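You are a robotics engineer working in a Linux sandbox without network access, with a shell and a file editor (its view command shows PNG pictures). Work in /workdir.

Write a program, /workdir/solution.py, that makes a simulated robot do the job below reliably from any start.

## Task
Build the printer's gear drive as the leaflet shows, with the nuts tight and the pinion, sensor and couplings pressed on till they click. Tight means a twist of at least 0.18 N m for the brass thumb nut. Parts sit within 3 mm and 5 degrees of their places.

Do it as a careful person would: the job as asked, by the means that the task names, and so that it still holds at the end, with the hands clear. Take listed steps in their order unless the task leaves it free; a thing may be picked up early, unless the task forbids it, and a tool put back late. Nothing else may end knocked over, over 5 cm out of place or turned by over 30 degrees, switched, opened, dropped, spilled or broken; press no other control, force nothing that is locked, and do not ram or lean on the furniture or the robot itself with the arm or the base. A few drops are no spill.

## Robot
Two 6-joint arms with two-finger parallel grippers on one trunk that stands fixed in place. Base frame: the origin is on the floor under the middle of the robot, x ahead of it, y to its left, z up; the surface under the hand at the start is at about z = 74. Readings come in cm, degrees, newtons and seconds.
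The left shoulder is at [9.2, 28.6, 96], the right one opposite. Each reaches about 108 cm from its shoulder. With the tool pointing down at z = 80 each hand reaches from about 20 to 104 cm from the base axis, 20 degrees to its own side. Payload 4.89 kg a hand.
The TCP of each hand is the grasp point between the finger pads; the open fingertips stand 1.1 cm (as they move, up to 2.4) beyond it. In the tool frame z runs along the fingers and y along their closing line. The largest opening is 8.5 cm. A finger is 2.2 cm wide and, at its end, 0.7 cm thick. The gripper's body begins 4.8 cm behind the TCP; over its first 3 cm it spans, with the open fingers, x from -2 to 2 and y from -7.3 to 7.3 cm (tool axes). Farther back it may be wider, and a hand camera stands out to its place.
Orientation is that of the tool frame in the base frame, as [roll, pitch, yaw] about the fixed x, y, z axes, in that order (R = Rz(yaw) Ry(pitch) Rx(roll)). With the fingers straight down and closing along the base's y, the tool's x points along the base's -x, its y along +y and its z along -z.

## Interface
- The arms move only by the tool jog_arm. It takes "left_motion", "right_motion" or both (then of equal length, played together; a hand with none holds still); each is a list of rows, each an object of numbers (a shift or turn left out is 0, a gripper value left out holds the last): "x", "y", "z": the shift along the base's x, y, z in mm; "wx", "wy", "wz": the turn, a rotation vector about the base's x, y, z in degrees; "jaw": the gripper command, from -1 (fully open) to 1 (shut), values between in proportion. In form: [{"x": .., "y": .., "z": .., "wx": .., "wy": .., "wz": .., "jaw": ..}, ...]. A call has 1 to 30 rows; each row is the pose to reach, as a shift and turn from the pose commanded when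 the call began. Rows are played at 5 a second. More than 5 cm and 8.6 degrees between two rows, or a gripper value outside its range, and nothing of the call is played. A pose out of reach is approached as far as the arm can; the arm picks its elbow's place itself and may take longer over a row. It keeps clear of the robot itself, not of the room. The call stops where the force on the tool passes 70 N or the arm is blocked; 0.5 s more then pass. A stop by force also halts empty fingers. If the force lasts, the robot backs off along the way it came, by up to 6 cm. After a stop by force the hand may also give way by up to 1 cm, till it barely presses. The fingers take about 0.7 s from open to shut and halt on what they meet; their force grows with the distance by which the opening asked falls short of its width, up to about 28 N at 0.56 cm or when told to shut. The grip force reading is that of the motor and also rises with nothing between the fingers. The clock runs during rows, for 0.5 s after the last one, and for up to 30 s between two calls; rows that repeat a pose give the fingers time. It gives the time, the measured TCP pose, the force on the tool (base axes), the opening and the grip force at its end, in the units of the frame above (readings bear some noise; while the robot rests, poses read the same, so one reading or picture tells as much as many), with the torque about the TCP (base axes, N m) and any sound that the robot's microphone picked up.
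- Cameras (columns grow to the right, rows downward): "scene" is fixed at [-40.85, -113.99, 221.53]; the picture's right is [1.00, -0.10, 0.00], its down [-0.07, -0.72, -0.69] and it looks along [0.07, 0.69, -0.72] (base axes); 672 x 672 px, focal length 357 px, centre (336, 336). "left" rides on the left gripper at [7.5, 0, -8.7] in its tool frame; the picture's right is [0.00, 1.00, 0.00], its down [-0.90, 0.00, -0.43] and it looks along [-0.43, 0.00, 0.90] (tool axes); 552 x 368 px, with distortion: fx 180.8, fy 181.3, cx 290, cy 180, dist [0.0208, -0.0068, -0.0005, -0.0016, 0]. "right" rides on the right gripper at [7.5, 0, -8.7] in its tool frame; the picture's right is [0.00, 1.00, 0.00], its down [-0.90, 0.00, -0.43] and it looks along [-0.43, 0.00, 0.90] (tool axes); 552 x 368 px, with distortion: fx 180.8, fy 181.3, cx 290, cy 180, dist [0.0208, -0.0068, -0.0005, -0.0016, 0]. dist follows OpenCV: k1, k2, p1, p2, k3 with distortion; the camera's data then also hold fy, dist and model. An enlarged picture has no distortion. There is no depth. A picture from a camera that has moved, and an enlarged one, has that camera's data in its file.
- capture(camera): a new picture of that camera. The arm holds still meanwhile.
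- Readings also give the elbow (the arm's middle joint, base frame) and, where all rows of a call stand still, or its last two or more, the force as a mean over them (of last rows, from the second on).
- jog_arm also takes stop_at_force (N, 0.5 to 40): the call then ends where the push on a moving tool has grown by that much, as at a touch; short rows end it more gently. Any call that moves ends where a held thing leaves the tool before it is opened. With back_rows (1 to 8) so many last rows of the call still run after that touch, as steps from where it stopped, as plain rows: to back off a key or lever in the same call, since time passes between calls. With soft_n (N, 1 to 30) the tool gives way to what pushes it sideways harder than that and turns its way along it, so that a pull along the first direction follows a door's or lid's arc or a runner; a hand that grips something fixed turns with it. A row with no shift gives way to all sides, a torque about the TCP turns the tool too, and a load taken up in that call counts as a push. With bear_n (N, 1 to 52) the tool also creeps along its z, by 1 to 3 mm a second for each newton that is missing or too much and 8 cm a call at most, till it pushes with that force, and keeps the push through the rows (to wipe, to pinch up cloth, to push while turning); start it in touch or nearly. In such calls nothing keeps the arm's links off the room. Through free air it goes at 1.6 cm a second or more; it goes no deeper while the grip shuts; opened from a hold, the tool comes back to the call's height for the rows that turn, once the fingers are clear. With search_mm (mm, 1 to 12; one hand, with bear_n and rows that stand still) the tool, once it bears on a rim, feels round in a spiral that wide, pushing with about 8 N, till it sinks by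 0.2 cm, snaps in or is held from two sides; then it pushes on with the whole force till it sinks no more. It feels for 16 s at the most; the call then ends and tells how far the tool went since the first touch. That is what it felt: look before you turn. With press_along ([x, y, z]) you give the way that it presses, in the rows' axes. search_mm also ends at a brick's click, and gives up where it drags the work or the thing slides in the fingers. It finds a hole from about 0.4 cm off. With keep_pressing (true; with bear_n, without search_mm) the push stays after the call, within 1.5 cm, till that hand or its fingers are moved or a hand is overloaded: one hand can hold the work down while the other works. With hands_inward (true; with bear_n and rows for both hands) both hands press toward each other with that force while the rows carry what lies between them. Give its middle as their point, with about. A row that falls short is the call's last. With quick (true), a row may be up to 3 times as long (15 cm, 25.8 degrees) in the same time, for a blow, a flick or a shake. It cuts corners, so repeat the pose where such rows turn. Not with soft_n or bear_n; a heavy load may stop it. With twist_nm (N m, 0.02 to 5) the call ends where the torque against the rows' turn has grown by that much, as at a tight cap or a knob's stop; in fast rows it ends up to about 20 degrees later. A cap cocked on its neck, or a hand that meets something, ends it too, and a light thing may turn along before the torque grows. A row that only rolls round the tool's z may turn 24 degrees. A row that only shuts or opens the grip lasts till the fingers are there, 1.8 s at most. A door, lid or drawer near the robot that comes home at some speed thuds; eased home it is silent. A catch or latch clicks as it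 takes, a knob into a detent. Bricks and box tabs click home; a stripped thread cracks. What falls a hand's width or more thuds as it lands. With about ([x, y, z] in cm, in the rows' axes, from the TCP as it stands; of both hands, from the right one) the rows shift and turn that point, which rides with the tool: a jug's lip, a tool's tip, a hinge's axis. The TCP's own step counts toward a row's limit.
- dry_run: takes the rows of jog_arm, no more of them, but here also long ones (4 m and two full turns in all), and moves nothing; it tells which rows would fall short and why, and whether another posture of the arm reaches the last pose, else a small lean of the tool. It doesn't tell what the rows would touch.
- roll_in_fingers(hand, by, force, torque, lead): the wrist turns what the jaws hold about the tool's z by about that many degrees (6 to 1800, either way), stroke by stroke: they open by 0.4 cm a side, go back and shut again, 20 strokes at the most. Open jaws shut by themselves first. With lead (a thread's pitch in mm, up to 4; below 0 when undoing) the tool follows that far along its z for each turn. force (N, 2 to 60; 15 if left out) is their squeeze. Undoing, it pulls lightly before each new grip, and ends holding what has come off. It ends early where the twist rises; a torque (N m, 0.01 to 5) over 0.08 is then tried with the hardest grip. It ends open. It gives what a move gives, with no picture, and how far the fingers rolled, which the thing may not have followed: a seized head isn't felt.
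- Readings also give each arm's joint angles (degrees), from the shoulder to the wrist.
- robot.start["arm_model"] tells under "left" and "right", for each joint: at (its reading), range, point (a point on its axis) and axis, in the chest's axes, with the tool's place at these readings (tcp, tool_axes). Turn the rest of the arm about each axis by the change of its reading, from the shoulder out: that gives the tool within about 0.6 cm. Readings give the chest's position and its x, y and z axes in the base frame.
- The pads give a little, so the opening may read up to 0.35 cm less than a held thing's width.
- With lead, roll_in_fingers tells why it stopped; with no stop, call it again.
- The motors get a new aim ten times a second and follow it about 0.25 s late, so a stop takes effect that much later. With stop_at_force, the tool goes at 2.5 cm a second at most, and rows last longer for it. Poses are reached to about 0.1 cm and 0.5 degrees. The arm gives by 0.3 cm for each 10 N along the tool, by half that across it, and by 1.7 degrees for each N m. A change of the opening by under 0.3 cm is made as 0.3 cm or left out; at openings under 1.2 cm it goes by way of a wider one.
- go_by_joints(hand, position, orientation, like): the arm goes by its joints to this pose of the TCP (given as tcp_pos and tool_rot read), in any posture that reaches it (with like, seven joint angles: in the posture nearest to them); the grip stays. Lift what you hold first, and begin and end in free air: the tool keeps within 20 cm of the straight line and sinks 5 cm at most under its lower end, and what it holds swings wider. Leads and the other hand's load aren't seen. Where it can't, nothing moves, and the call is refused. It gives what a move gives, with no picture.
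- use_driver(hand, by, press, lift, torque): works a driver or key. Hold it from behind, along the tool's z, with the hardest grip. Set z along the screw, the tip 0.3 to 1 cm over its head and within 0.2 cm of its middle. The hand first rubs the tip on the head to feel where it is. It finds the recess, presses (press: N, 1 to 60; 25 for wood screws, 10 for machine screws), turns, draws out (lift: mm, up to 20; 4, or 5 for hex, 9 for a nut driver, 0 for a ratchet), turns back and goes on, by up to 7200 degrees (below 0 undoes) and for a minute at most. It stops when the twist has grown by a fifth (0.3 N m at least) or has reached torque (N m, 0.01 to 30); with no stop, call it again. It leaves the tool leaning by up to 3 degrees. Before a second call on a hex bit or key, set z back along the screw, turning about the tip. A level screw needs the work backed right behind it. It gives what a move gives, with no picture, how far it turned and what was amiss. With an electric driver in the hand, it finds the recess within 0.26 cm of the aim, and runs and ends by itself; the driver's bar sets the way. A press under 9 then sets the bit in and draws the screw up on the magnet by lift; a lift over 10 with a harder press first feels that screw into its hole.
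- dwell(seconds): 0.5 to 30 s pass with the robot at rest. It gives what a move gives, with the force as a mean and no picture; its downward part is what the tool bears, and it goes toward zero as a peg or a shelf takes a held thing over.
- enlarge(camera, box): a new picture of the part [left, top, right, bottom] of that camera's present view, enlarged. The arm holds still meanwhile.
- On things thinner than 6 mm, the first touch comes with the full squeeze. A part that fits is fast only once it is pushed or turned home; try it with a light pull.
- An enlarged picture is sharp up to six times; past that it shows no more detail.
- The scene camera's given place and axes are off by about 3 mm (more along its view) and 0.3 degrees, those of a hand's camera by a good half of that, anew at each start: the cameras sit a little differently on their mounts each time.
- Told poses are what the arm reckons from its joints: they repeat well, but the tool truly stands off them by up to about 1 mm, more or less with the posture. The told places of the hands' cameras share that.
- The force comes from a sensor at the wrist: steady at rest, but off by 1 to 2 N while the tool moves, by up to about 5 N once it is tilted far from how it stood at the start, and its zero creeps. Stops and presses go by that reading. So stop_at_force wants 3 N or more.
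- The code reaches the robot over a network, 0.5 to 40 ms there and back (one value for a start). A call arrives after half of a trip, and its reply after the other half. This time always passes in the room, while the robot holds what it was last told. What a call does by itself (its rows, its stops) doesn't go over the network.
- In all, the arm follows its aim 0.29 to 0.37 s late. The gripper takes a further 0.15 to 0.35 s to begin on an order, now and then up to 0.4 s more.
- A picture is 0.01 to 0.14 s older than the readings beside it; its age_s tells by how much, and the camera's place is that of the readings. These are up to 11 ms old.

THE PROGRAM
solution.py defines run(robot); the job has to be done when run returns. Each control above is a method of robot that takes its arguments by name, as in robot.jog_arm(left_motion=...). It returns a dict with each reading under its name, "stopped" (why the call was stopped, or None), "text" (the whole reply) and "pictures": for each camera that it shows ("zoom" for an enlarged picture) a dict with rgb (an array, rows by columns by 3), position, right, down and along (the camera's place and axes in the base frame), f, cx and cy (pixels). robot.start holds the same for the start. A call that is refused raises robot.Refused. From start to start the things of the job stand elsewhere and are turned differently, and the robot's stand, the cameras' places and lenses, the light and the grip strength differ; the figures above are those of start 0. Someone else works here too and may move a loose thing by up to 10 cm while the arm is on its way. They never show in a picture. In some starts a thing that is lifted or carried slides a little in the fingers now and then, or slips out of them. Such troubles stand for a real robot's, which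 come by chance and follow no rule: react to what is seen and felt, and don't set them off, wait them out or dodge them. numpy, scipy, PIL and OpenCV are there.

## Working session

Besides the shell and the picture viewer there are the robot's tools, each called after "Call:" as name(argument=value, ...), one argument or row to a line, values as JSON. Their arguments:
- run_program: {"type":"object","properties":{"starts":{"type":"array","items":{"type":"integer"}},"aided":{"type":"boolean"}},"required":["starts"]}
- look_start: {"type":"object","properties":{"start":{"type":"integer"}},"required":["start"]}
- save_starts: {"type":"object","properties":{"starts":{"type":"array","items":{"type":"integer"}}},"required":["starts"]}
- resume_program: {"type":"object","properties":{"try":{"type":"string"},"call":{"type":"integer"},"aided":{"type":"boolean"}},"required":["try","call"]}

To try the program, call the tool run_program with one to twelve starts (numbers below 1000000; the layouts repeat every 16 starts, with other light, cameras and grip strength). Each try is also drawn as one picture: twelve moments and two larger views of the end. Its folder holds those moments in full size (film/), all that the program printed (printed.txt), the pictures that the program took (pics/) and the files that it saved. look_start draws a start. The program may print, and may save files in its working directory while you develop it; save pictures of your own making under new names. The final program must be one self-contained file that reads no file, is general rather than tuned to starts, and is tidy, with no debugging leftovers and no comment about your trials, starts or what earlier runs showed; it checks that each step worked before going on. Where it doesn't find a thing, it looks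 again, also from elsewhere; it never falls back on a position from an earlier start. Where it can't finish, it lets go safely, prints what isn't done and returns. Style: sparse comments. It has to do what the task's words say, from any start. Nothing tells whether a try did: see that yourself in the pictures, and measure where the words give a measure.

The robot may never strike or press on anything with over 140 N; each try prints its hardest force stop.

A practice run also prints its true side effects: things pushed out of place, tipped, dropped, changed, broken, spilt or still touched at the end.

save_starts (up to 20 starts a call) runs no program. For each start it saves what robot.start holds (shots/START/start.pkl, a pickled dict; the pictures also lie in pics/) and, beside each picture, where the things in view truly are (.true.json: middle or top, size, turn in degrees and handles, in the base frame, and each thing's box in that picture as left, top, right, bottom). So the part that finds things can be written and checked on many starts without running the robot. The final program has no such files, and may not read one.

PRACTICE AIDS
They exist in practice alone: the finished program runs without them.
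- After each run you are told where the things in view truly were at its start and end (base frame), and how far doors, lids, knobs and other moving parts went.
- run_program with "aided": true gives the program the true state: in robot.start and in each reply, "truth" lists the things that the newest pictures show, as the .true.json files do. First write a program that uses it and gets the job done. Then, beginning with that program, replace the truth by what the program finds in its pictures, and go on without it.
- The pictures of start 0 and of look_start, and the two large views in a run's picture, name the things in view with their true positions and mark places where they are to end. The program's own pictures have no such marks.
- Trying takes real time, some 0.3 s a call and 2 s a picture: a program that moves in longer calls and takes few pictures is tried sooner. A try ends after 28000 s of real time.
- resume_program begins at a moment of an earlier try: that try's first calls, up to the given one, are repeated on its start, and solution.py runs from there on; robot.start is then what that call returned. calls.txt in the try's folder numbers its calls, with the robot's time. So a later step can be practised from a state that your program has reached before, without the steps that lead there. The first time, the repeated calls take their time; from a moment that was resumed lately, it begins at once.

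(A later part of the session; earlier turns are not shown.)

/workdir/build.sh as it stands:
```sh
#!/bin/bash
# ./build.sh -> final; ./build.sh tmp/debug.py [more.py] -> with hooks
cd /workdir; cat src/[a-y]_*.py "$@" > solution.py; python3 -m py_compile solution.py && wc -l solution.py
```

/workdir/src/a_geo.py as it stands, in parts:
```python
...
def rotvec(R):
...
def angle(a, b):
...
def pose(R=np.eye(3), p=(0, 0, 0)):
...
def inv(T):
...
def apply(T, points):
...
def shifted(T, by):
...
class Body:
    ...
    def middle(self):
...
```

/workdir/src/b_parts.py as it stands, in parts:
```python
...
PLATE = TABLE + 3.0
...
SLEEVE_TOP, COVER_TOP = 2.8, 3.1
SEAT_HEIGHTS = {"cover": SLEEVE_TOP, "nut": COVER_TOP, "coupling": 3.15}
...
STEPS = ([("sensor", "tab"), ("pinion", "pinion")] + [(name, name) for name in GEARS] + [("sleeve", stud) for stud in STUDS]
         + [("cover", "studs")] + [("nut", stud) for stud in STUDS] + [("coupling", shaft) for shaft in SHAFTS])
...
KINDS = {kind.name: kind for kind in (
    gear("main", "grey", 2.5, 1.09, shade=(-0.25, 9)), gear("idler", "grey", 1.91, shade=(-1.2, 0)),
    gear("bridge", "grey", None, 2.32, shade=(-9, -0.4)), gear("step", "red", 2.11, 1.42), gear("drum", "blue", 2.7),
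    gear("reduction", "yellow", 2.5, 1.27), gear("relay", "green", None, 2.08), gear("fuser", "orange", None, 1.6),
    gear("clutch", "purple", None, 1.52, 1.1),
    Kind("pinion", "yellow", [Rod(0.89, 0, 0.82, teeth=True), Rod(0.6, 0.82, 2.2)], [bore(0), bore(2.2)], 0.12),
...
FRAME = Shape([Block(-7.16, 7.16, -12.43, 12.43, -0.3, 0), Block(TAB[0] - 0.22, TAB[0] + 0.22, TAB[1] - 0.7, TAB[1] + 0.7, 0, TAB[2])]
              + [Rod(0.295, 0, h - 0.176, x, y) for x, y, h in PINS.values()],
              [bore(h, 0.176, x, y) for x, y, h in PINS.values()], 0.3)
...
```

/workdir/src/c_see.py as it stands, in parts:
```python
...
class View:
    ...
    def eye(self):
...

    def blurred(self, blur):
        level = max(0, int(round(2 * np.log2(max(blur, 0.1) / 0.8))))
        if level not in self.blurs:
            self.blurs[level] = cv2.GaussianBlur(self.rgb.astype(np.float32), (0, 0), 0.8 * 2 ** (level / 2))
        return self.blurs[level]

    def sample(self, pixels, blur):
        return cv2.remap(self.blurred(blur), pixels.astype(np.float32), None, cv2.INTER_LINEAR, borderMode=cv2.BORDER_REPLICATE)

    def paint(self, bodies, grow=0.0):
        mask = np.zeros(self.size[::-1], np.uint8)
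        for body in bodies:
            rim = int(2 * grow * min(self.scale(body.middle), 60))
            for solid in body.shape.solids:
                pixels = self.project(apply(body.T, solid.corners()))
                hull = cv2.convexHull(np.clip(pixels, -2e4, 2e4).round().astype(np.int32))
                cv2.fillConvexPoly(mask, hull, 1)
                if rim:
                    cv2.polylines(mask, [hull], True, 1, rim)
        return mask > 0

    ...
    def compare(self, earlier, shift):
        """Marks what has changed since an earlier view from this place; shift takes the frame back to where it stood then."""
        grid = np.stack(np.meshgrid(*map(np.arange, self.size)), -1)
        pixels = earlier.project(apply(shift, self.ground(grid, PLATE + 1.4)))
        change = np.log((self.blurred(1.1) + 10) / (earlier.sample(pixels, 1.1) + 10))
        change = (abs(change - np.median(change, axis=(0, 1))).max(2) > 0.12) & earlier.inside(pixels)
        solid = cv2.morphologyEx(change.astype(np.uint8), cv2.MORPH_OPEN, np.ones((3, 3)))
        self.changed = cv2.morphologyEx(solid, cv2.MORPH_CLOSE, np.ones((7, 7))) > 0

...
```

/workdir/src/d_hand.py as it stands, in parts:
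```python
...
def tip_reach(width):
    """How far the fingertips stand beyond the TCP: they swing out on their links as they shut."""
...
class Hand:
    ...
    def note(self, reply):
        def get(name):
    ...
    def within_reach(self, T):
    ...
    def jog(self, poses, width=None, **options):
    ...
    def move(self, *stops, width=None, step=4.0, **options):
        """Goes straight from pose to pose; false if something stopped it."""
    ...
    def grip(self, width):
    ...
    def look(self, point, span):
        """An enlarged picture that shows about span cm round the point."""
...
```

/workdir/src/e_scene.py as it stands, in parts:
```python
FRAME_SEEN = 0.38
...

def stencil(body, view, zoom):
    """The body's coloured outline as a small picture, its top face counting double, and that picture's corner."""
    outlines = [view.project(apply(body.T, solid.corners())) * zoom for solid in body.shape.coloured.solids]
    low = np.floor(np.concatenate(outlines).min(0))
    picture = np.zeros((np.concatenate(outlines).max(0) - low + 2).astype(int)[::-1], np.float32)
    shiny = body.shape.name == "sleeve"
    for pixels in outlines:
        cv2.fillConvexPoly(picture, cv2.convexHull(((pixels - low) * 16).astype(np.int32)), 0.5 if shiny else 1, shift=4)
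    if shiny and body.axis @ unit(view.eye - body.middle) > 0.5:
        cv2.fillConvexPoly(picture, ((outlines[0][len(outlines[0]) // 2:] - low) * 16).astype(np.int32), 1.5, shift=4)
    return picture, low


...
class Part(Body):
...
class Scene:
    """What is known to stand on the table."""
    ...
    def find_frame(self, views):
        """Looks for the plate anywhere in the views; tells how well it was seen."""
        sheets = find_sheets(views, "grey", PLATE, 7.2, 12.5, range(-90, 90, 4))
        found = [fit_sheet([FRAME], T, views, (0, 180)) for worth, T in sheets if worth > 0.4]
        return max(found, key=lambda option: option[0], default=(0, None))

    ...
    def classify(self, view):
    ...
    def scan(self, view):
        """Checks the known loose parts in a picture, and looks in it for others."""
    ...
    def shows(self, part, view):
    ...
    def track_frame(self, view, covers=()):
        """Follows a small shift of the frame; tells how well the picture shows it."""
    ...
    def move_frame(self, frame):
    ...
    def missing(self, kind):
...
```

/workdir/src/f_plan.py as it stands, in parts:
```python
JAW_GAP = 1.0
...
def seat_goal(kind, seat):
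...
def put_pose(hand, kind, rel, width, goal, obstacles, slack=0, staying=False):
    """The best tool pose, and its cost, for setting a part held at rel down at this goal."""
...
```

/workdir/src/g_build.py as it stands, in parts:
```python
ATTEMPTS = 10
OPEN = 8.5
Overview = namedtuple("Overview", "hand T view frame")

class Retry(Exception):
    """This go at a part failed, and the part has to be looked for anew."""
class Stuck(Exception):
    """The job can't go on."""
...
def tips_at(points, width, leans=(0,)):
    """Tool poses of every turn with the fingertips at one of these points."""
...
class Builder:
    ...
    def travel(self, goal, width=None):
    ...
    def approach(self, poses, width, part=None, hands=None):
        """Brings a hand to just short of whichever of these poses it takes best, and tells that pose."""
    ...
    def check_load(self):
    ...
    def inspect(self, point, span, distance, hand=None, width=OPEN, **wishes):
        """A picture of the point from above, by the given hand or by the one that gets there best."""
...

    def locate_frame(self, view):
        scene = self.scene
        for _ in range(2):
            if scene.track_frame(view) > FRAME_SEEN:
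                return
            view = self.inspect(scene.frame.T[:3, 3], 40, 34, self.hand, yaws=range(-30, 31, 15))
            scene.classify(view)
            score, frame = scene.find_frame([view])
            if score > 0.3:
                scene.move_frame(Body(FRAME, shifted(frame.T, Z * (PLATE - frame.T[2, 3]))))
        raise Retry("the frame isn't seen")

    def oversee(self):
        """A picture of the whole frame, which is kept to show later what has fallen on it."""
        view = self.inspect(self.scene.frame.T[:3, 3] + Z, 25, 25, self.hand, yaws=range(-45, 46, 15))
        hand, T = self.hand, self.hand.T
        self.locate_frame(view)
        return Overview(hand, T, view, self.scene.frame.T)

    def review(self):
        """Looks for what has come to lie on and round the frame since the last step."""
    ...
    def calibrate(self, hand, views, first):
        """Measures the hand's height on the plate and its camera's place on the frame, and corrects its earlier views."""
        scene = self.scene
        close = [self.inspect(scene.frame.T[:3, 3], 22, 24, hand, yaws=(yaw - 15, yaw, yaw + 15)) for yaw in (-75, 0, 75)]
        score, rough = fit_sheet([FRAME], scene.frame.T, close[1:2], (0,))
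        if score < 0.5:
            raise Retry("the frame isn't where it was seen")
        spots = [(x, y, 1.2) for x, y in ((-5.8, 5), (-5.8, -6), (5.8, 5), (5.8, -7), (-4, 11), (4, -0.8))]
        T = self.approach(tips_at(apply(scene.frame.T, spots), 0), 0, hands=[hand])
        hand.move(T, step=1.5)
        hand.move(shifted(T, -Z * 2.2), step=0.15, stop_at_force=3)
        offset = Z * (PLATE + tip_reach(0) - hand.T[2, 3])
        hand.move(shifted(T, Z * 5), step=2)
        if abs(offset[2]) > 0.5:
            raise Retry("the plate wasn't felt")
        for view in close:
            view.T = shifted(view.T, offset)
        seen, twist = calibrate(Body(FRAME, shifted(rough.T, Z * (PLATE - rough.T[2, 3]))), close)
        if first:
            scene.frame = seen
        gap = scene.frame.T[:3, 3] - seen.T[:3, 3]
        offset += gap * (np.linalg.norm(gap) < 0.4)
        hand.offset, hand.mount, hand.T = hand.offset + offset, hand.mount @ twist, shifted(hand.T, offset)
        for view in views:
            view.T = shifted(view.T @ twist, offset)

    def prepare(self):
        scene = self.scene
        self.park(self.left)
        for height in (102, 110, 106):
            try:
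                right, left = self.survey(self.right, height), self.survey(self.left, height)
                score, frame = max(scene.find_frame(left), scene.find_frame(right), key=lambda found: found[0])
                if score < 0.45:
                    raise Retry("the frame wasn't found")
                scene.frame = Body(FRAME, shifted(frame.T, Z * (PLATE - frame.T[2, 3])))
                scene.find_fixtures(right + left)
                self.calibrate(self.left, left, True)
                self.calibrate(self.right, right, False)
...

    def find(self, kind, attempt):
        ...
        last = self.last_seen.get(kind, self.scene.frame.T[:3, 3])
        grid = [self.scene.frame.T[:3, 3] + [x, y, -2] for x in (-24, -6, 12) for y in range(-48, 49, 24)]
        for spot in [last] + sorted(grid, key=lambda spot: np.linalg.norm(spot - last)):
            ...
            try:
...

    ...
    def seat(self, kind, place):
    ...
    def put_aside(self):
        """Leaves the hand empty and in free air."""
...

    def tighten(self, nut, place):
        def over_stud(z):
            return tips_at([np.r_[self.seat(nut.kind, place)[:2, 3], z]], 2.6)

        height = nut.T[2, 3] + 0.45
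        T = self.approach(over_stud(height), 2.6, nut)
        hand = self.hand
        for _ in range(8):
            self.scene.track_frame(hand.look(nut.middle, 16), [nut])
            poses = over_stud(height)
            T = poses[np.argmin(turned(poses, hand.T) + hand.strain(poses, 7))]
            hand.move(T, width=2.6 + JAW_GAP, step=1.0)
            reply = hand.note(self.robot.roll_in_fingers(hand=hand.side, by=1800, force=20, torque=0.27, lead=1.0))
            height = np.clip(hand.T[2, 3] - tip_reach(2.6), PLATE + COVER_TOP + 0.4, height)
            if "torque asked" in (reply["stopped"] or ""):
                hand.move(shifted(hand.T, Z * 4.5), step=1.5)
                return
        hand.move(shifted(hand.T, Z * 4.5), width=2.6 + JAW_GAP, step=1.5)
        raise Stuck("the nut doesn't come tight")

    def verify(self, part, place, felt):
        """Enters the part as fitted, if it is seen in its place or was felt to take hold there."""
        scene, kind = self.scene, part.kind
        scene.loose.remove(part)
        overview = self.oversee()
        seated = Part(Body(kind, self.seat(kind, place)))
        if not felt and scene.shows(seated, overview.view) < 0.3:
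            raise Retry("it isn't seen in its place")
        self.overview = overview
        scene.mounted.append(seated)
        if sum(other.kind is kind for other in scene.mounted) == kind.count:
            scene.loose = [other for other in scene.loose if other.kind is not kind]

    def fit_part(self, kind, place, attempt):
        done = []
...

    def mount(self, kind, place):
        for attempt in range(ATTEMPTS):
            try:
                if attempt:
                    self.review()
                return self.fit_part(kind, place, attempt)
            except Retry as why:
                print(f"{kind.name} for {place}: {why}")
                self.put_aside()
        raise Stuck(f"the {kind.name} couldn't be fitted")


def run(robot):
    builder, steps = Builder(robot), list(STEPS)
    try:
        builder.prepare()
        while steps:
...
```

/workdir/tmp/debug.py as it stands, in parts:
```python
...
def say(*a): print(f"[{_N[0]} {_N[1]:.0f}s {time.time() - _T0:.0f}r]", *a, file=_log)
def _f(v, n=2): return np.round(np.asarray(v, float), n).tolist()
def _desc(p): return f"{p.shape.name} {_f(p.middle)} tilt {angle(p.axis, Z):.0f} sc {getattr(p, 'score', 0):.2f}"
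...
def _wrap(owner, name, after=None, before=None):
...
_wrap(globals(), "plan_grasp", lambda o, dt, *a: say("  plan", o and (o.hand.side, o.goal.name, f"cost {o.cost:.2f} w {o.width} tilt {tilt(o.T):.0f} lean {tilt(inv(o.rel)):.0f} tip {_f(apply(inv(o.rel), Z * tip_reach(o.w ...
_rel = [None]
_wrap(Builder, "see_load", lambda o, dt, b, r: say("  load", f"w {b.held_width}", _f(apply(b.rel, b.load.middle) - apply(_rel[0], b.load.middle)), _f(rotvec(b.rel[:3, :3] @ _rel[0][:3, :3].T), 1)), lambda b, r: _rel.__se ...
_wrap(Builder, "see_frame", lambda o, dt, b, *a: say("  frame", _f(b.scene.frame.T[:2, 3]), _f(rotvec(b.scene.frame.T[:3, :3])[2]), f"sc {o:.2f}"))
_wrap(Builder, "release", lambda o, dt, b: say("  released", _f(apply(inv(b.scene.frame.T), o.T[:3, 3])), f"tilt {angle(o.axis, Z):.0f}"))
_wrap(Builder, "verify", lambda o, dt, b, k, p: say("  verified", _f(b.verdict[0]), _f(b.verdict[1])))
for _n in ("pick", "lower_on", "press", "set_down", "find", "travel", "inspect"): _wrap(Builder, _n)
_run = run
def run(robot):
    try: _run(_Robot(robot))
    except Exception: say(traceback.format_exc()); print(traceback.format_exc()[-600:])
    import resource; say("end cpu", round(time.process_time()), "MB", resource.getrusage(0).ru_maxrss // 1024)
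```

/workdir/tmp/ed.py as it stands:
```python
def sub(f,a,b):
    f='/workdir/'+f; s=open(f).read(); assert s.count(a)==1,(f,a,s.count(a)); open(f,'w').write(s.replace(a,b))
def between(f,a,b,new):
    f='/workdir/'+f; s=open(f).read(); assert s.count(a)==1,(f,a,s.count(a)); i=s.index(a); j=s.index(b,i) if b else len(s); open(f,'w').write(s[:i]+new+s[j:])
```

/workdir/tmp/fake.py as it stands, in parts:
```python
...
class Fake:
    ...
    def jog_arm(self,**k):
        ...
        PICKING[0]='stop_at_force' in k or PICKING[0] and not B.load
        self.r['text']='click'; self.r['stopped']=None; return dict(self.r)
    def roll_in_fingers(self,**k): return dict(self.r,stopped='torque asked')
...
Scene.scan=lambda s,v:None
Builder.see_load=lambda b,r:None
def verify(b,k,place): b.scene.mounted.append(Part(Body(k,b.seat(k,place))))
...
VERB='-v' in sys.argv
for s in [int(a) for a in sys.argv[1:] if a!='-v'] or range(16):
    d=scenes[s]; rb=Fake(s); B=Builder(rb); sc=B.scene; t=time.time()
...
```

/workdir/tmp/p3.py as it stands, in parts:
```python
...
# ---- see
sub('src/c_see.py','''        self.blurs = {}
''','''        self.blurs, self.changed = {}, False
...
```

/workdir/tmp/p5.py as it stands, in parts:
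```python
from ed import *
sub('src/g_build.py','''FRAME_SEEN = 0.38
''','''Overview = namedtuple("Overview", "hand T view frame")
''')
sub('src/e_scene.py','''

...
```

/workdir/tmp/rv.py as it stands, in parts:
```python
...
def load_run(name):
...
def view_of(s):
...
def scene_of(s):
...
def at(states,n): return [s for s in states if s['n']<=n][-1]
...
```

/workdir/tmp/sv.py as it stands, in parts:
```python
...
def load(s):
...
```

```bash
cd /workdir/tmp && cat > p6.py <<'EOF'
from ed import *
g='src/g_build.py'
sub(g,'for y in range(-48, 49, 24)]','for y in (-48, -16, 16, 48)]')
between(g,'    def locate_frame(','    def oversee','''    def locate_frame(self, view):
        scene = self.scene
        if scene.track_frame(view) > FRAME_SEEN:
            return
        view = self.inspect(scene.frame.T[:3, 3], 36, 34, self.hand, yaws=range(-30, 31, 15))
        if scene.track_frame(view) < FRAME_SEEN:
            scene.classify(view)
            score, frame = scene.find_frame([view])
            if score > FRAME_SEEN:
                scene.move_frame(frame)
                scene.track_frame(view)

''')
sub(g,'scene.frame = Body(FRAME, shifted(frame.T, Z * (PLATE - frame.T[2, 3])))','scene.frame = frame')
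sub(g,'calibrate(Body(FRAME, shifted(rough.T, Z * (PLATE - rough.T[2, 3]))), close)','calibrate(at_height(rough, PLATE), close)')
sub('src/e_scene.py','''        return max(found, key=lambda option: option[0], default=(0, None))''','''        score, frame = max(found, key=lambda option: option[0], default=(0, None))
        return score, frame and at_height(frame, PLATE)''')
sub('src/e_scene.py','''def stencil(''','''def at_height(body, z):
    return Body(body.shape, shifted(body.T, Z * (z - body.T[2, 3])))


def stencil(''')
between(g,'    def tighten(','    def fit_part','''    def tighten(self, nut, place):
        def over_stud(z):
            return np.r_[self.seat(nut.kind, place)[:2, 3], z]

        T = self.approach(tips_at([over_stud(nut.T[2, 3] + 0.45)], NUT_WIDTH), NUT_WIDTH, nut)
        hand, lowest, tight = self.hand, PLATE + COVER_TOP + 0.4 + tip_reach(NUT_WIDTH), False
        for _ in range(8):
            self.scene.track_frame(hand.look(nut.middle, 16), [nut])
            T = pose(T[:3, :3], over_stud(np.clip(hand.T[2, 3], lowest, max(lowest, T[2, 3]))))
            hand.move(T, width=NUT_WIDTH + JAW_GAP, step=1.0)
            reply = hand.note(self.robot.roll_in_fingers(hand=hand.side, by=1800, force=20, torque=0.27, lead=1.0))
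            if tight := "torque asked" in (reply["stopped"] or ""):
                break
        hand.move(shifted(hand.T, Z * 4.5), width=NUT_WIDTH + JAW_GAP, step=1.5)
        if not tight:
            raise Stuck("a nut doesn't come tight")

    def verify(self, part, place, felt):
        """Enters the part as fitted, if it was felt to take hold or is seen in its place."""
        scene, seated = self.scene, Part(Body(part.kind, self.seat(part.kind, place)))
        scene.loose.remove(part)
        scene.mounted.append(seated)
        overview = self.oversee()
        if not (felt or scene.shows(seated, overview.view) > 0.3):
            scene.mounted.pop()
            raise Retry("it isn't seen in its place")
        self.overview = overview
        if sum(other.kind is part.kind for other in scene.mounted) == part.kind.count:
            scene.loose = [other for other in scene.loose if other.kind is not part.kind]

''')
between(g,'    def mount(','def run(','''    def mount(self, kind, place):
        before = len(self.scene.mounted)
        for attempt in range(ATTEMPTS):
            try:
                if attempt:
                    self.review()
                self.fit_part(kind, place, attempt)
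            except Retry as why:
                print(f"{kind.name} for {place}: {why}")
                self.put_aside()
            if len(self.scene.mounted) > before:
                return
        raise Stuck(f"the {kind.name} couldn't be fitted")


''')
sub(g,'OPEN = 8.5\n','OPEN, NUT_WIDTH = 8.5, 2.6\n')
between('tmp/debug.py','_rel = [None]','_run = run','''_rel = [None]
_wrap(Builder, "see_load", lambda o, dt, b: say("  load", f"w {b.held_width}", _f(apply(b.rel, b.load.middle) - apply(_rel[0], b.load.middle)), _f(rotvec(b.rel[:3, :3] @ _rel[0][:3, :3].T), 1)), lambda b: _rel.__setitem__(0, b.rel))
_wrap(Scene, "track_frame", lambda o, dt, s, *a: say("  frame", _f(s.frame.T[:2, 3]), _f(rotvec(s.frame.T[:3, :3])[2]), f"sc {o:.2f}"))
_wrap(Scene, "find_frame", lambda o, dt, s, *a: say("  find_frame", _f(o[0]), o[1] and _f(o[1].T[:3, 3])))
_wrap(Builder, "release", lambda o, dt, b: say("  released", _f(apply(inv(b.scene.frame.T), o.T[:3, 3])), f"tilt {angle(o.axis, Z):.0f}"))
def _shown(o, dt, b, part, place, felt):
    n = len(b.scene.mounted); v = b.overview.view; nxt = [Part(Body(KINDS[k], b.seat(KINDS[k], p))) for k, p in STEPS[n:n + 1]]
    say("  verified", part.kind.name, _f(b.scene.shows(b.scene.mounted[-1], v)), "absent", [(q.kind.name, _f(b.scene.shows(q, v))) for q in nxt]); v.blurs.clear()
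_wrap(Builder, "verify", _shown)
_wrap(Builder, "review", lambda o, dt, b: say("  review", [_desc(p) for p in b.scene.loose if np.linalg.norm(p.middle - b.scene.frame.T[:3, 3]) < 17], f"cpu {dt:.1f}"))
_wrap(Builder, "find", lambda o, dt, b, k, a: a and say("  found", _desc(o), "missing", b.scene.missing(k)))
for _n in ("pick", "lower_on", "push_home", "tighten", "set_down", "travel", "inspect", "approach", "calibrate", "fit_part"): _wrap(Builder, _n)
''')
sub('tmp/fake.py',"self.r['text']='click'","self.r['text']='heard: snap' if k.get('bear_n',0)>(25 if POKE else 10) else ''")
between('tmp/fake.py','Builder.see_load=','VERB=','''Builder.see_load=lambda b:None
Scene.track_frame=lambda s,*a:1
Scene.shows=lambda s,*a:1
Scene.missing=lambda s,k:0
Builder.review=lambda b:None
POKE='-p' in sys.argv
''')
sub('tmp/fake.py',"if a!='-v']","if a[0]!='-']")
EOF
python3 p6.py && time python3 fake.py -p 2>&1 | cut -c1-200
```

```text
layout 0
    sensor [ 77.4 -35.1  74.9] 108 ('right', 'stand', 'cost 7.90 w 2.6 tilt 48 lean 60 tip [0.35 0.   1.24] gap 0.25') 0.1
      COLL -0.0 [86.953 10.066 80.222]
      COLL -0.0 [86.953 10.066 80.972]
    pinion [ 82.3 -35.3  74.8] 95 ('right', 'lay', 'cost 12.31 w 1.5 tilt 10 lean 105 tip [0.08 0.   0.33] gap 0.07') 0.0
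    pinion [65.2  0.8 74.7] 95 ('right', 'stand', 'cost 7.78 w 1.2 tilt 57 lean 38 tip [-0.43  0.    1.03] gap 0.20') 0.6
      COLL -0.0 [80.792  7.179 83.12 ]
  rows time 591 cpu 23
layout 1
    sensor [ 77.4 -47.1  75.2] 89 ('right', 'stand', 'cost 7.51 w 2.6 tilt 29 lean 60 tip [0.35 0.   1.24] gap 0.33') 0.0
      COLL -0.0 [86.943 -5.426 80.972]
    pinion [ 76.2 -42.8  75.4] 89 ('right', 'lay', 'cost 9.95 w 1.2 tilt 8 lean 90 tip [0.15 0.   2.1 ] gap 0.38') 0.8
    pinion [65.2  0.8 74.7] 89 ('right', 'stand', 'cost 7.39 w 1.2 tilt 51 lean 38 tip [-0.43  0.    1.03] gap 0.31') 0.1
    step [92.6 13.8 75.9] 0 ('left', 'seat', 'cost 3.00 w 1.2 tilt 7 lean 7 tip [-0.25  0.    2.03] gap 1.43') 0.2
      COLL -0.0 [80.783 -5.319 83.32 ]
  rows time 561 cpu 25
layout 2
    sensor [ 79.9 -25.9  75.2] 90 ('right', 'stand', 'cost 9.05 w 2.6 tilt 30 lean 60 tip [0.16 0.   2.17] gap 0.06') 0.5
      COLL -0.0 [87.006 -0.941 80.464]
    pinion [ 81.8 -44.7  75.4] 95 ('right', 'lay', 'cost 9.99 w 1.5 tilt 9 lean 90 tip [0.14 0.   0.3 ] gap 0.36') 0.5
    pinion [65.2  0.8 74.7] 95 ('right', 'stand', 'cost 7.76 w 1.2 tilt 57 lean 38 tip [-0.43  0.    1.03] gap 0.21') 0.6
    reduction [94.6 30.2 76. ] 14 ('left', 'seat', 'cost 3.82 w 1.2 tilt 2 lean 13 tip [0.1  0.   2.24] gap 2.00') 0.1
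    sleeve [ 88.5 -16.2  74.8] 90 ('right', 'stand', 'cost 8.24 w 1.4 tilt 31 lean 60 tip [0.12 0.   1.45] gap 0.14') 1.1
      COLL -0.0 [80.846 -0.406 83.32 ]
  rows time 620 cpu 33
layout 3
    sensor [ 77.5 -44.9  74.6] 93 ('right', 'stand', 'cost 8.54 w 2.6 tilt 33 lean 60 tip [0.31 0.   1.91] gap 0.07') 0.1
    pinion [ 78.  -40.5  75.4] 95 ('right', 'stand', 'cost 8.20 w 1.2 tilt 50 lean 45 tip [0.35 0.   1.2 ] gap 0.22') 0.2
      COLL -0.0 [80.785 -0.364 83.12 ]
      COLL -0.0 [80.785 -0.364 83.87 ]
  rows time 581 cpu 21
layout 4
    sensor [ 74.8 -35.7  75.2] 89 ('right', 'stand', 'cost 7.20 w 2.6 tilt 29 lean 60 tip [0.2 0.  1.5] gap 0.22') 0.0
      COLL -0.0 [86.939  5.688 80.222]
    pinion [ 76.1 -26.1  75.5] 91 ('right', 'stand', 'cost 7.99 w 1.2 tilt 46 lean 45 tip [0.35 0.   1.2 ] gap 0.21') 0.7
    sleeve [ 76.3 -21.4  76. ] 0 ('left', 'seat', 'cost 2.68 w 1.4 tilt 7 lean 7 tip [-0.5   0.    1.61] gap 0.41') 0.2
    sleeve [ 77.7 -41.6  74.7] 95 ('right', 'stand', 'cost 8.14 w 1.4 tilt 55 lean 150 tip [0.48 0.   1.57] gap 0.10') 0.0
      COLL -0.0 [80.775  2.205 83.12 ]
    coupling [ 68.  -34.8  74.8] 0 ('right', 'seat', 'cost 3.97 w 1.8 tilt 13 lean 13 tip [0.46 0.   0.68] gap 0.29') 0.5
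  rows time 590 cpu 20
layout 5
    sensor [ 74.7 -36.4  75.2] 92 ('right', 'stand', 'cost 7.29 w 2.6 tilt 32 lean 60 tip [0.35 0.   1.24] gap 0.27') 0.1
    pinion [ 82.4 -45.7  74.9] 92 ('right', 'stand', 'cost 8.24 w 1.2 tilt 47 lean 45 tip [-0.35  0.    1.2 ] gap 0.21') 0.0
    sleeve [ 81.3 -15.   74.7] 85 ('right', 'stand', 'cost 8.74 w 1.4 tilt 35 lean 120 tip [-0.25  0.    1.59] gap 0.17') 2.3
    sleeve [ 78.  -46.9  74.8] 90 ('right', 'lay', 'cost 9.77 w 1.4 tilt 7 lean 90 tip [0.18 0.   1.5 ] gap 0.39') 0.1
    sleeve [57.   1.  74.5] 90 ('left', 'stand', 'cost 10.85 w 1.4 tilt 30 lean 60 tip [0.12 0.   1.45] gap 0.11') 0.0
      COLL -0.0 [80.747 -0.398 83.12 ]
    coupling [ 71.8 -45.   74.9] 91 ('right', 'stand', 'cost 9.07 w 1.8 tilt 61 lean 30 tip [-0.4   0.    0.69] gap 0.09') 0.4
      COLL -0.01 [64.61  -0.803 76.63 ]
  rows time 664 cpu 36
layout 6
    sensor [ 74.  -37.9  75.2] 95 ('right', 'stand', 'cost 7.54 w 2.6 tilt 35 lean 60 tip [0.35 0.   1.24] gap 0.21') 0.2
      COLL -0.0 [86.917  5.755 80.222]
    pinion [ 72.7 -32.7  75.4] 95 ('right', 'stand', 'cost 8.64 w 1.2 tilt 58 lean 38 tip [-0.52  0.    1.15] gap 0.15') 0.1
    sleeve [ 83.3 -40.   75.4] 0 ('right', 'seat', 'cost 2.87 w 1.4 tilt 13 lean 13 tip [0.23 0.   1.67] gap 0.35') 0.4
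      COLL -0.0 [80.757  2.265 83.12 ]
      COLL -0.0 [80.757  2.265 83.87 ]
    coupling [ 63.7 -30.9  74.8] 0 ('right', 'seat', 'cost 3.82 w 1.8 tilt 13 lean 13 tip [0.5  0.   0.49] gap 0.24') 0.5
  rows time 567 cpu 20
layout 7
    sensor [ 73.  -34.5  75.2] 94 ('right', 'stand', 'cost 8.07 w 2.6 tilt 49 lean 45 tip [-0.59  0.    1.01] gap 0.29') 0.4
      COLL -0.0 [86.972  5.662 80.222]
    pinion [ 85.8 -15.9  75.4] 89 ('right', 'lay', 'cost 9.58 w 1.2 tilt 8 lean 90 tip [0.15 0.   2.1 ] gap 0.47') 0.5
    pinion [65.2  0.8 74.7] 89 ('right', 'stand', 'cost 7.39 w 1.2 tilt 51 lean 38 tip [-0.43  0.    1.03] gap 0.32') 0.1
      COLL -0.0 [80.809  4.594 83.12 ]
      COLL -0.0 [80.809  4.594 83.87 ]
  rows time 590 cpu 18
layout 8
      COLL -0.0 [86.916 -5.495 80.222]
      COLL -0.0 [86.917 -5.495 80.972]
    pinion [ 73.6 -34.4  75.5] 91 ('right', 'stand', 'cost 8.16 w 1.2 tilt 46 lean 45 tip [0.35 0.   1.2 ] gap 0.19') 0.0
    step [83.9 11.8 75.9] 0 ('left', 'seat', 'cost 2.99 w 1.2 tilt 7 lean 7 tip [-0.25  0.    2.03] gap 0.94') 0.3
    clutch [67.5 26.1 75.5] 91 ('left', 'stand', 'cost 7.08 w 2.8 tilt 32 lean 60 tip [-0.34  0.    1.19] gap 0.37') 0.0
      COLL -0.0 [80.756 -5.395 83.32 ]
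      COLL -0.0 [80.757 -5.395 84.07 ]
  rows time 546 cpu 22
layout 9
    sensor [ 75.6 -49.   75.2] 89 ('right', 'stand', 'cost 7.22 w 2.6 tilt 29 lean 60 tip [0.35 0.   1.24] gap 0.38') 0.0
      COLL -0.0 [86.928 -5.544 80.222]
      COLL -0.0 [86.928 -5.544 80.972]
    pinion [ 78.7 -40.7  75.4] 94 ('right', 'stand', 'cost 8.16 w 1.2 tilt 56 lean 38 tip [-0.43  0.    1.03] gap 0.28') 0.0
    step [89.1 16.6 75.9] 0 ('left', 'seat', 'cost 3.05 w 1.2 tilt 7 lean 7 tip [-0.25  0.    2.03] gap 0.86') 0.2
    sleeve [ 85.1 -19.7  74.7] 89 ('right', 'stand', 'cost 8.86 w 1.4 tilt 32 lean 120 tip [-0.25  0.    1.59] gap 0.16') 1.4
      COLL -0.0 [80.768 -5.433 83.32 ]
  rows time 567 cpu 27
layout 10
    sensor [ 78.4 -41.5  75.2] 90 ('right', 'stand', 'cost 7.88 w 2.6 tilt 30 lean 60 tip [0.35 0.   1.24] gap 0.31') 0.0
    pinion [ 79.2 -46.6  75.5] 92 ('right', 'stand', 'cost 8.55 w 1.2 tilt 41 lean 52 tip [0.31 0.   1.38] gap 0.21') 0.2
    idler [99.4 28.7 75.5] 21 ('left', 'stand', 'cost 5.94 w 1.2 tilt 18 lean 38 tip [0.46 0.   1.84] gap 0.75') 0.1
    main [86.4 23.2 75.9] 0 ('left', 'seat', 'cost 3.21 w 1.2 tilt 7 lean 7 tip [-0.55  0.    2.  ] gap 1.01') 0.2
    step [95.4 18.9 75.9] 0 ('left', 'stand', 'cost 6.26 w 1.2 tilt 13 lean 13 tip [0.1  0.   2.24] gap 1.96') 0.2
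    bridge [75.9 36.  75.9] 0 ('left', 'seat', 'cost 3.77 w 1.2 tilt 13 lean 13 tip [0.1  0.   2.24] gap 1.96') 0.3
    fuser [82.3 38.  75.6] 50 ('left', 'seat', 'cost 3.08 w 1.2 tilt 45 lean 7 tip [0.05 0.   2.07] gap 0.58') 0.1
      COLL -0.0 [85.834 -7.796 83.12 ]
      COLL -0.0 [85.834 -7.796 83.87 ]
    coupling [ 62.6 -32.6  74.8] 0 ('right', 'seat', 'cost 3.43 w 1.8 tilt 13 lean 13 tip [0.19 0.   0.52] gap 0.27') 0.4
  rows time 632 cpu 32
layout 11
    sensor [ 73.7 -26.2  75.1] 90 ('right', 'stand', 'cost 7.13 w 2.6 tilt 30 lean 60 tip [0.2 0.  1.5] gap 0.31') 0.0
    pinion [ 78.9 -32.   75.5] 103 ('right', 'lay', 'cost 9.60 w 1.5 tilt 3 lean 105 tip [0.22 0.   0.37] gap 0.83') 0.1
    pinion [65.2  0.8 74.7] 103 ('right', 'stand', 'cost 8.68 w 1.2 tilt 58 lean 45 tip [-0.46  0.    1.31] gap 0.13') 1.2
      COLL -0.0 [80.79  7.2  83.12]
      COLL -0.0 [80.79  7.2  83.87]
  rows time 581 cpu 19
layout 12
    sensor [ 82.4 -40.8  75.7] 2 ('right', 'seat', 'cost 3.84 w 2.6 tilt 15 lean 13 tip [-1.1   0.    0.75] gap 0.35') 0.3
      COLL -0.0 [90.372  0.058 80.059]
    pinion [ 83.5 -37.2  75.5] 88 ('right', 'stand', 'cost 8.07 w 1.2 tilt 44 lean 45 tip [0.35 0.   1.2 ] gap 0.24') 0.0
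    idler [100.2  38.3  75.8] 14 ('left', 'stand', 'cost 5.82 w 1.2 tilt 16 lean 30 tip [0.38 0.   1.74] gap 1.22') 0.1
    drum [78.  19.4 75.9] 0 ('right', 'seat', 'cost 2.67 w 1.2 tilt 13 lean 13 tip [0.01 0.   1.29] gap 0.80') 0.4
    step [93.  34.4 75.9] 0 ('left', 'seat', 'cost 4.00 w 1.2 tilt 13 lean 13 tip [0.1  0.   2.24] gap 1.94') 0.2
    sleeve [ 79.  -32.2  76. ] 0 ('right', 'seat', 'cost 3.38 w 1.4 tilt 13 lean 13 tip [0.23 0.   1.67] gap 1.40') 0.9
    sleeve [ 89.9 -15.   74.7] 92 ('right', 'stand', 'cost 8.89 w 1.4 tilt 33 lean 60 tip [0.27 0.   1.19] gap 0.16') 0.8
      COLL -0.0 [85.848 -2.841 83.12 ]
    nut [ 82.3 -17.9  75.4] 0 ('right', 'seat', 'cost 3.88 w 2.6 tilt 13 lean 13 tip [0.17 0.   0.6 ] gap 0.32') 2.1
    coupling [ 68.  -39.6  74.8] 0 ('right', 'seat', 'cost 5.08 w 1.8 tilt 13 lean 13 tip [-0.51  0.    0.87] gap 0.62') 0.3
  rows time 604 cpu 37
layout 13
    sensor [ 79.1 -44.1  75.1] 91 ('right', 'stand', 'cost 7.92 w 2.6 tilt 31 lean 60 tip [0.35 0.   1.24] gap 0.26') 0.1
    pinion [ 83.2 -45.8  74.8] 91 ('right', 'stand', 'cost 9.22 w 1.2 tilt 47 lean 45 tip [-0.35  0.    1.2 ] gap 0.19') 0.2
      COLL -0.0 [80.79 -0.4  83.32]
      COLL -0.0 [80.79 -0.4  84.07]
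  rows time 569 cpu 22
layout 14
    sensor [ 75.5 -49.2  75.2] 91 ('right', 'stand', 'cost 7.37 w 2.6 tilt 31 lean 60 tip [0.05 0.   1.76] gap 0.24') 0.0
      COLL -0.0 [86.95  -5.51  80.222]
      COLL -0.0 [86.95  -5.51  80.972]
    pinion [ 77.3 -45.5  75.5] 101 ('right', 'stand', 'cost 8.82 w 1.2 tilt 49 lean 52 tip [0.31 0.   1.38] gap 0.16') 0.6
    step [88.5  9.9 75.9] 0 ('left', 'seat', 'cost 3.07 w 1.2 tilt 7 lean 7 tip [-0.25  0.    2.03] gap 1.10') 0.2
    fuser [99.   7.7 75.6] 58 ('left', 'lay', 'cost 11.08 w 2.9 tilt 26 lean 75 tip [0.3  0.   1.47] gap 0.36') 0.6
      COLL -0.0 [80.79 -5.4  83.12]
  rows time 570 cpu 22
layout 15
    sensor [ 73.7 -39.6  75.2] 91 ('right', 'stand', 'cost 7.50 w 2.6 tilt 31 lean 60 tip [0.35 0.   1.24] gap 0.38') 0.0
    pinion [ 72.6 -43.5  75.5] 91 ('right', 'stand', 'cost 7.98 w 1.2 tilt 46 lean 45 tip [0.35 0.   1.2 ] gap 0.28') 0.0
    idler [94.5 39.6 75.8] 18 ('left', 'seat', 'cost 3.18 w 1.2 tilt 5 lean 13 tip [0.01 0.   1.29] gap 1.31') 0.1
    reduction [94.3 27.8 75.9] 16 ('left', 'seat', 'cost 4.30 w 1.2 tilt 3 lean 13 tip [-0.19  0.    2.17] gap 2.00') 0.1
    sleeve [ 85.1 -16.4  75.4] 0 ('right', 'seat', 'cost 1.43 w 1.4 tilt 7 lean 7 tip [0.11 0.   1.59] gap 0.32') 2.3
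      COLL -0.0 [80.79 -0.4  83.32]
      COLL -0.0 [80.79 -0.4  84.07]
  rows time 577 cpu 27
real	6m45.303s
user	7m38.909s
sys	0m4.751s
```

```bash
cd /workdir/tmp && free -m && cat > p7.py <<'EOF'
from ed import *
between('src/c_see.py','    def blurred(','    def paint','''    def sample(self, pixels, blur):
        level = max(0, int(round(2 * np.log2(max(blur, 0.1) / 0.8))))
        if level not in self.blurs:
            self.blurs[level] = cv2.GaussianBlur(self.rgb * np.float32(256), (0, 0), 0.8 * 2 ** (level / 2)).astype(np.uint16)
        return cv2.remap(self.blurs[level], pixels.astype(np.float32), None, cv2.INTER_LINEAR, borderMode=cv2.BORDER_REPLICATE) / 256

''')
sub('src/c_see.py','(self.blurred(1.1) + 10)','(self.sample(grid, 1.1) + 10)')
EOF
python3 p7.py; cat > x3.py <<'EOF'

ATTEMPTS = 5
LIMIT[0] = 5400
_mount = Builder.mount
def _skip(b, k, p):
    try: _mount(b, k, p)
    except Stuck as e: print("SKIP", e); say("SKIP", e)
Builder.mount = _skip
_START = int(os.getcwd().split("start")[-1]); _rs = np.random.RandomState(_START); _dropped = set(); _lower = Builder.lower_on
def _drop(b, kind, place):
    if _START in INJECT and (kind.name, place) not in _dropped and kind.name not in SPARE:
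        _dropped.add((kind.name, place)); h = b.hand
        T = b.put_pose(seat_goal(kind, b.seat(kind, place)))
        if T is not None:
            way = (h.T - T)[:3, 3] * [1, 1, 0]; far = np.linalg.norm(way); way /= far
            T = shifted(T, Z * (5.7 - SEAT_HEIGHTS.get(kind.name, 0)) + way * _rs.uniform(0, 6))
            b.travel(h.within_reach(shifted(T, way * 5))); w = b.held_width; b.load, k = None, b.load
            h.jog([shifted(T, way * d) for d in (4, 2, 0, -2)], w + 1.2); h.move(shifted(h.T, Z * 4)); h.grip(0)
            b.load = k; say("  INJECTED", _f(apply(inv(b.scene.frame.T), h.T[:3, 3]))); b.check_load()
    return _lower(b, kind, place)
Builder.lower_on = _drop
INJECT, SPARE = (31, 48), ()
EOF
python3 t16.py 014_start12 | cut -c1-300; cd .. && ./build.sh tmp/debug.py tmp/x3.py
```

```text
               total        used        free      shared  buff/cache   available
Mem:            3984         349        3568          13         292        3635
Swap:              0           0           0
014_start12 49r* m0 0.63 d0.03 y-0.0 0.0s | 66r* m0 0.69 d0.04 y-0.2 0.0s | 83r* m0 0.67 d0.04 y-0.1 0.0s | 100r* m0 0.66 d0.01 y-0.1 0.0s | 107r m0 0.64 d0.02 y-0.1 0.0s | 146r* m1 0.73 d0.07 y0.1 0.1s | 153r m1 0.70 d0.02 y0.1 0.1s | 164l* m2 0.66 d0.05 y-0.1 0.1s | 169l m2 0.64 d0.01 y-0.1 0.1s |
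1618 solution.py
```

```bash
cd /workdir/tmp && cat > t19.py <<'EOF'
from rv import *
import time
st=load_run('014_start1'); a,b=at(st,430),at(st,434); va,vb=view_of(a),view_of(b); t=time.time()
vb.compare(va,np.eye(4)); print(vb.changed.shape,vb.changed.mean(),time.time()-t); sc=scene_of(b); sc.scan(vb); print([(p.kind.name,p.middle.round(1)) for p in sc.loose],time.time()-t)
vs=[view_of(s) for s in load_run('014_start5')[:8]]; sc=Scene()
for v in vs: sc.classify(v)
print([(s,f and f.T[:3,3]) for s,f in (sc.find_frame(vs[:4]),sc.find_frame(vs[4:]))])
EOF
python3 t19.py
```

```text
(372, 552) 0.21503915381019167 0.044623613357543945
[] 0.1113135814666748
[(np.float64(0.7653040998490054), array([81.969, -1.501, 77.   ])), (np.float64(0.7361713114986622), array([81.902, -0.996, 77.   ]))]
```

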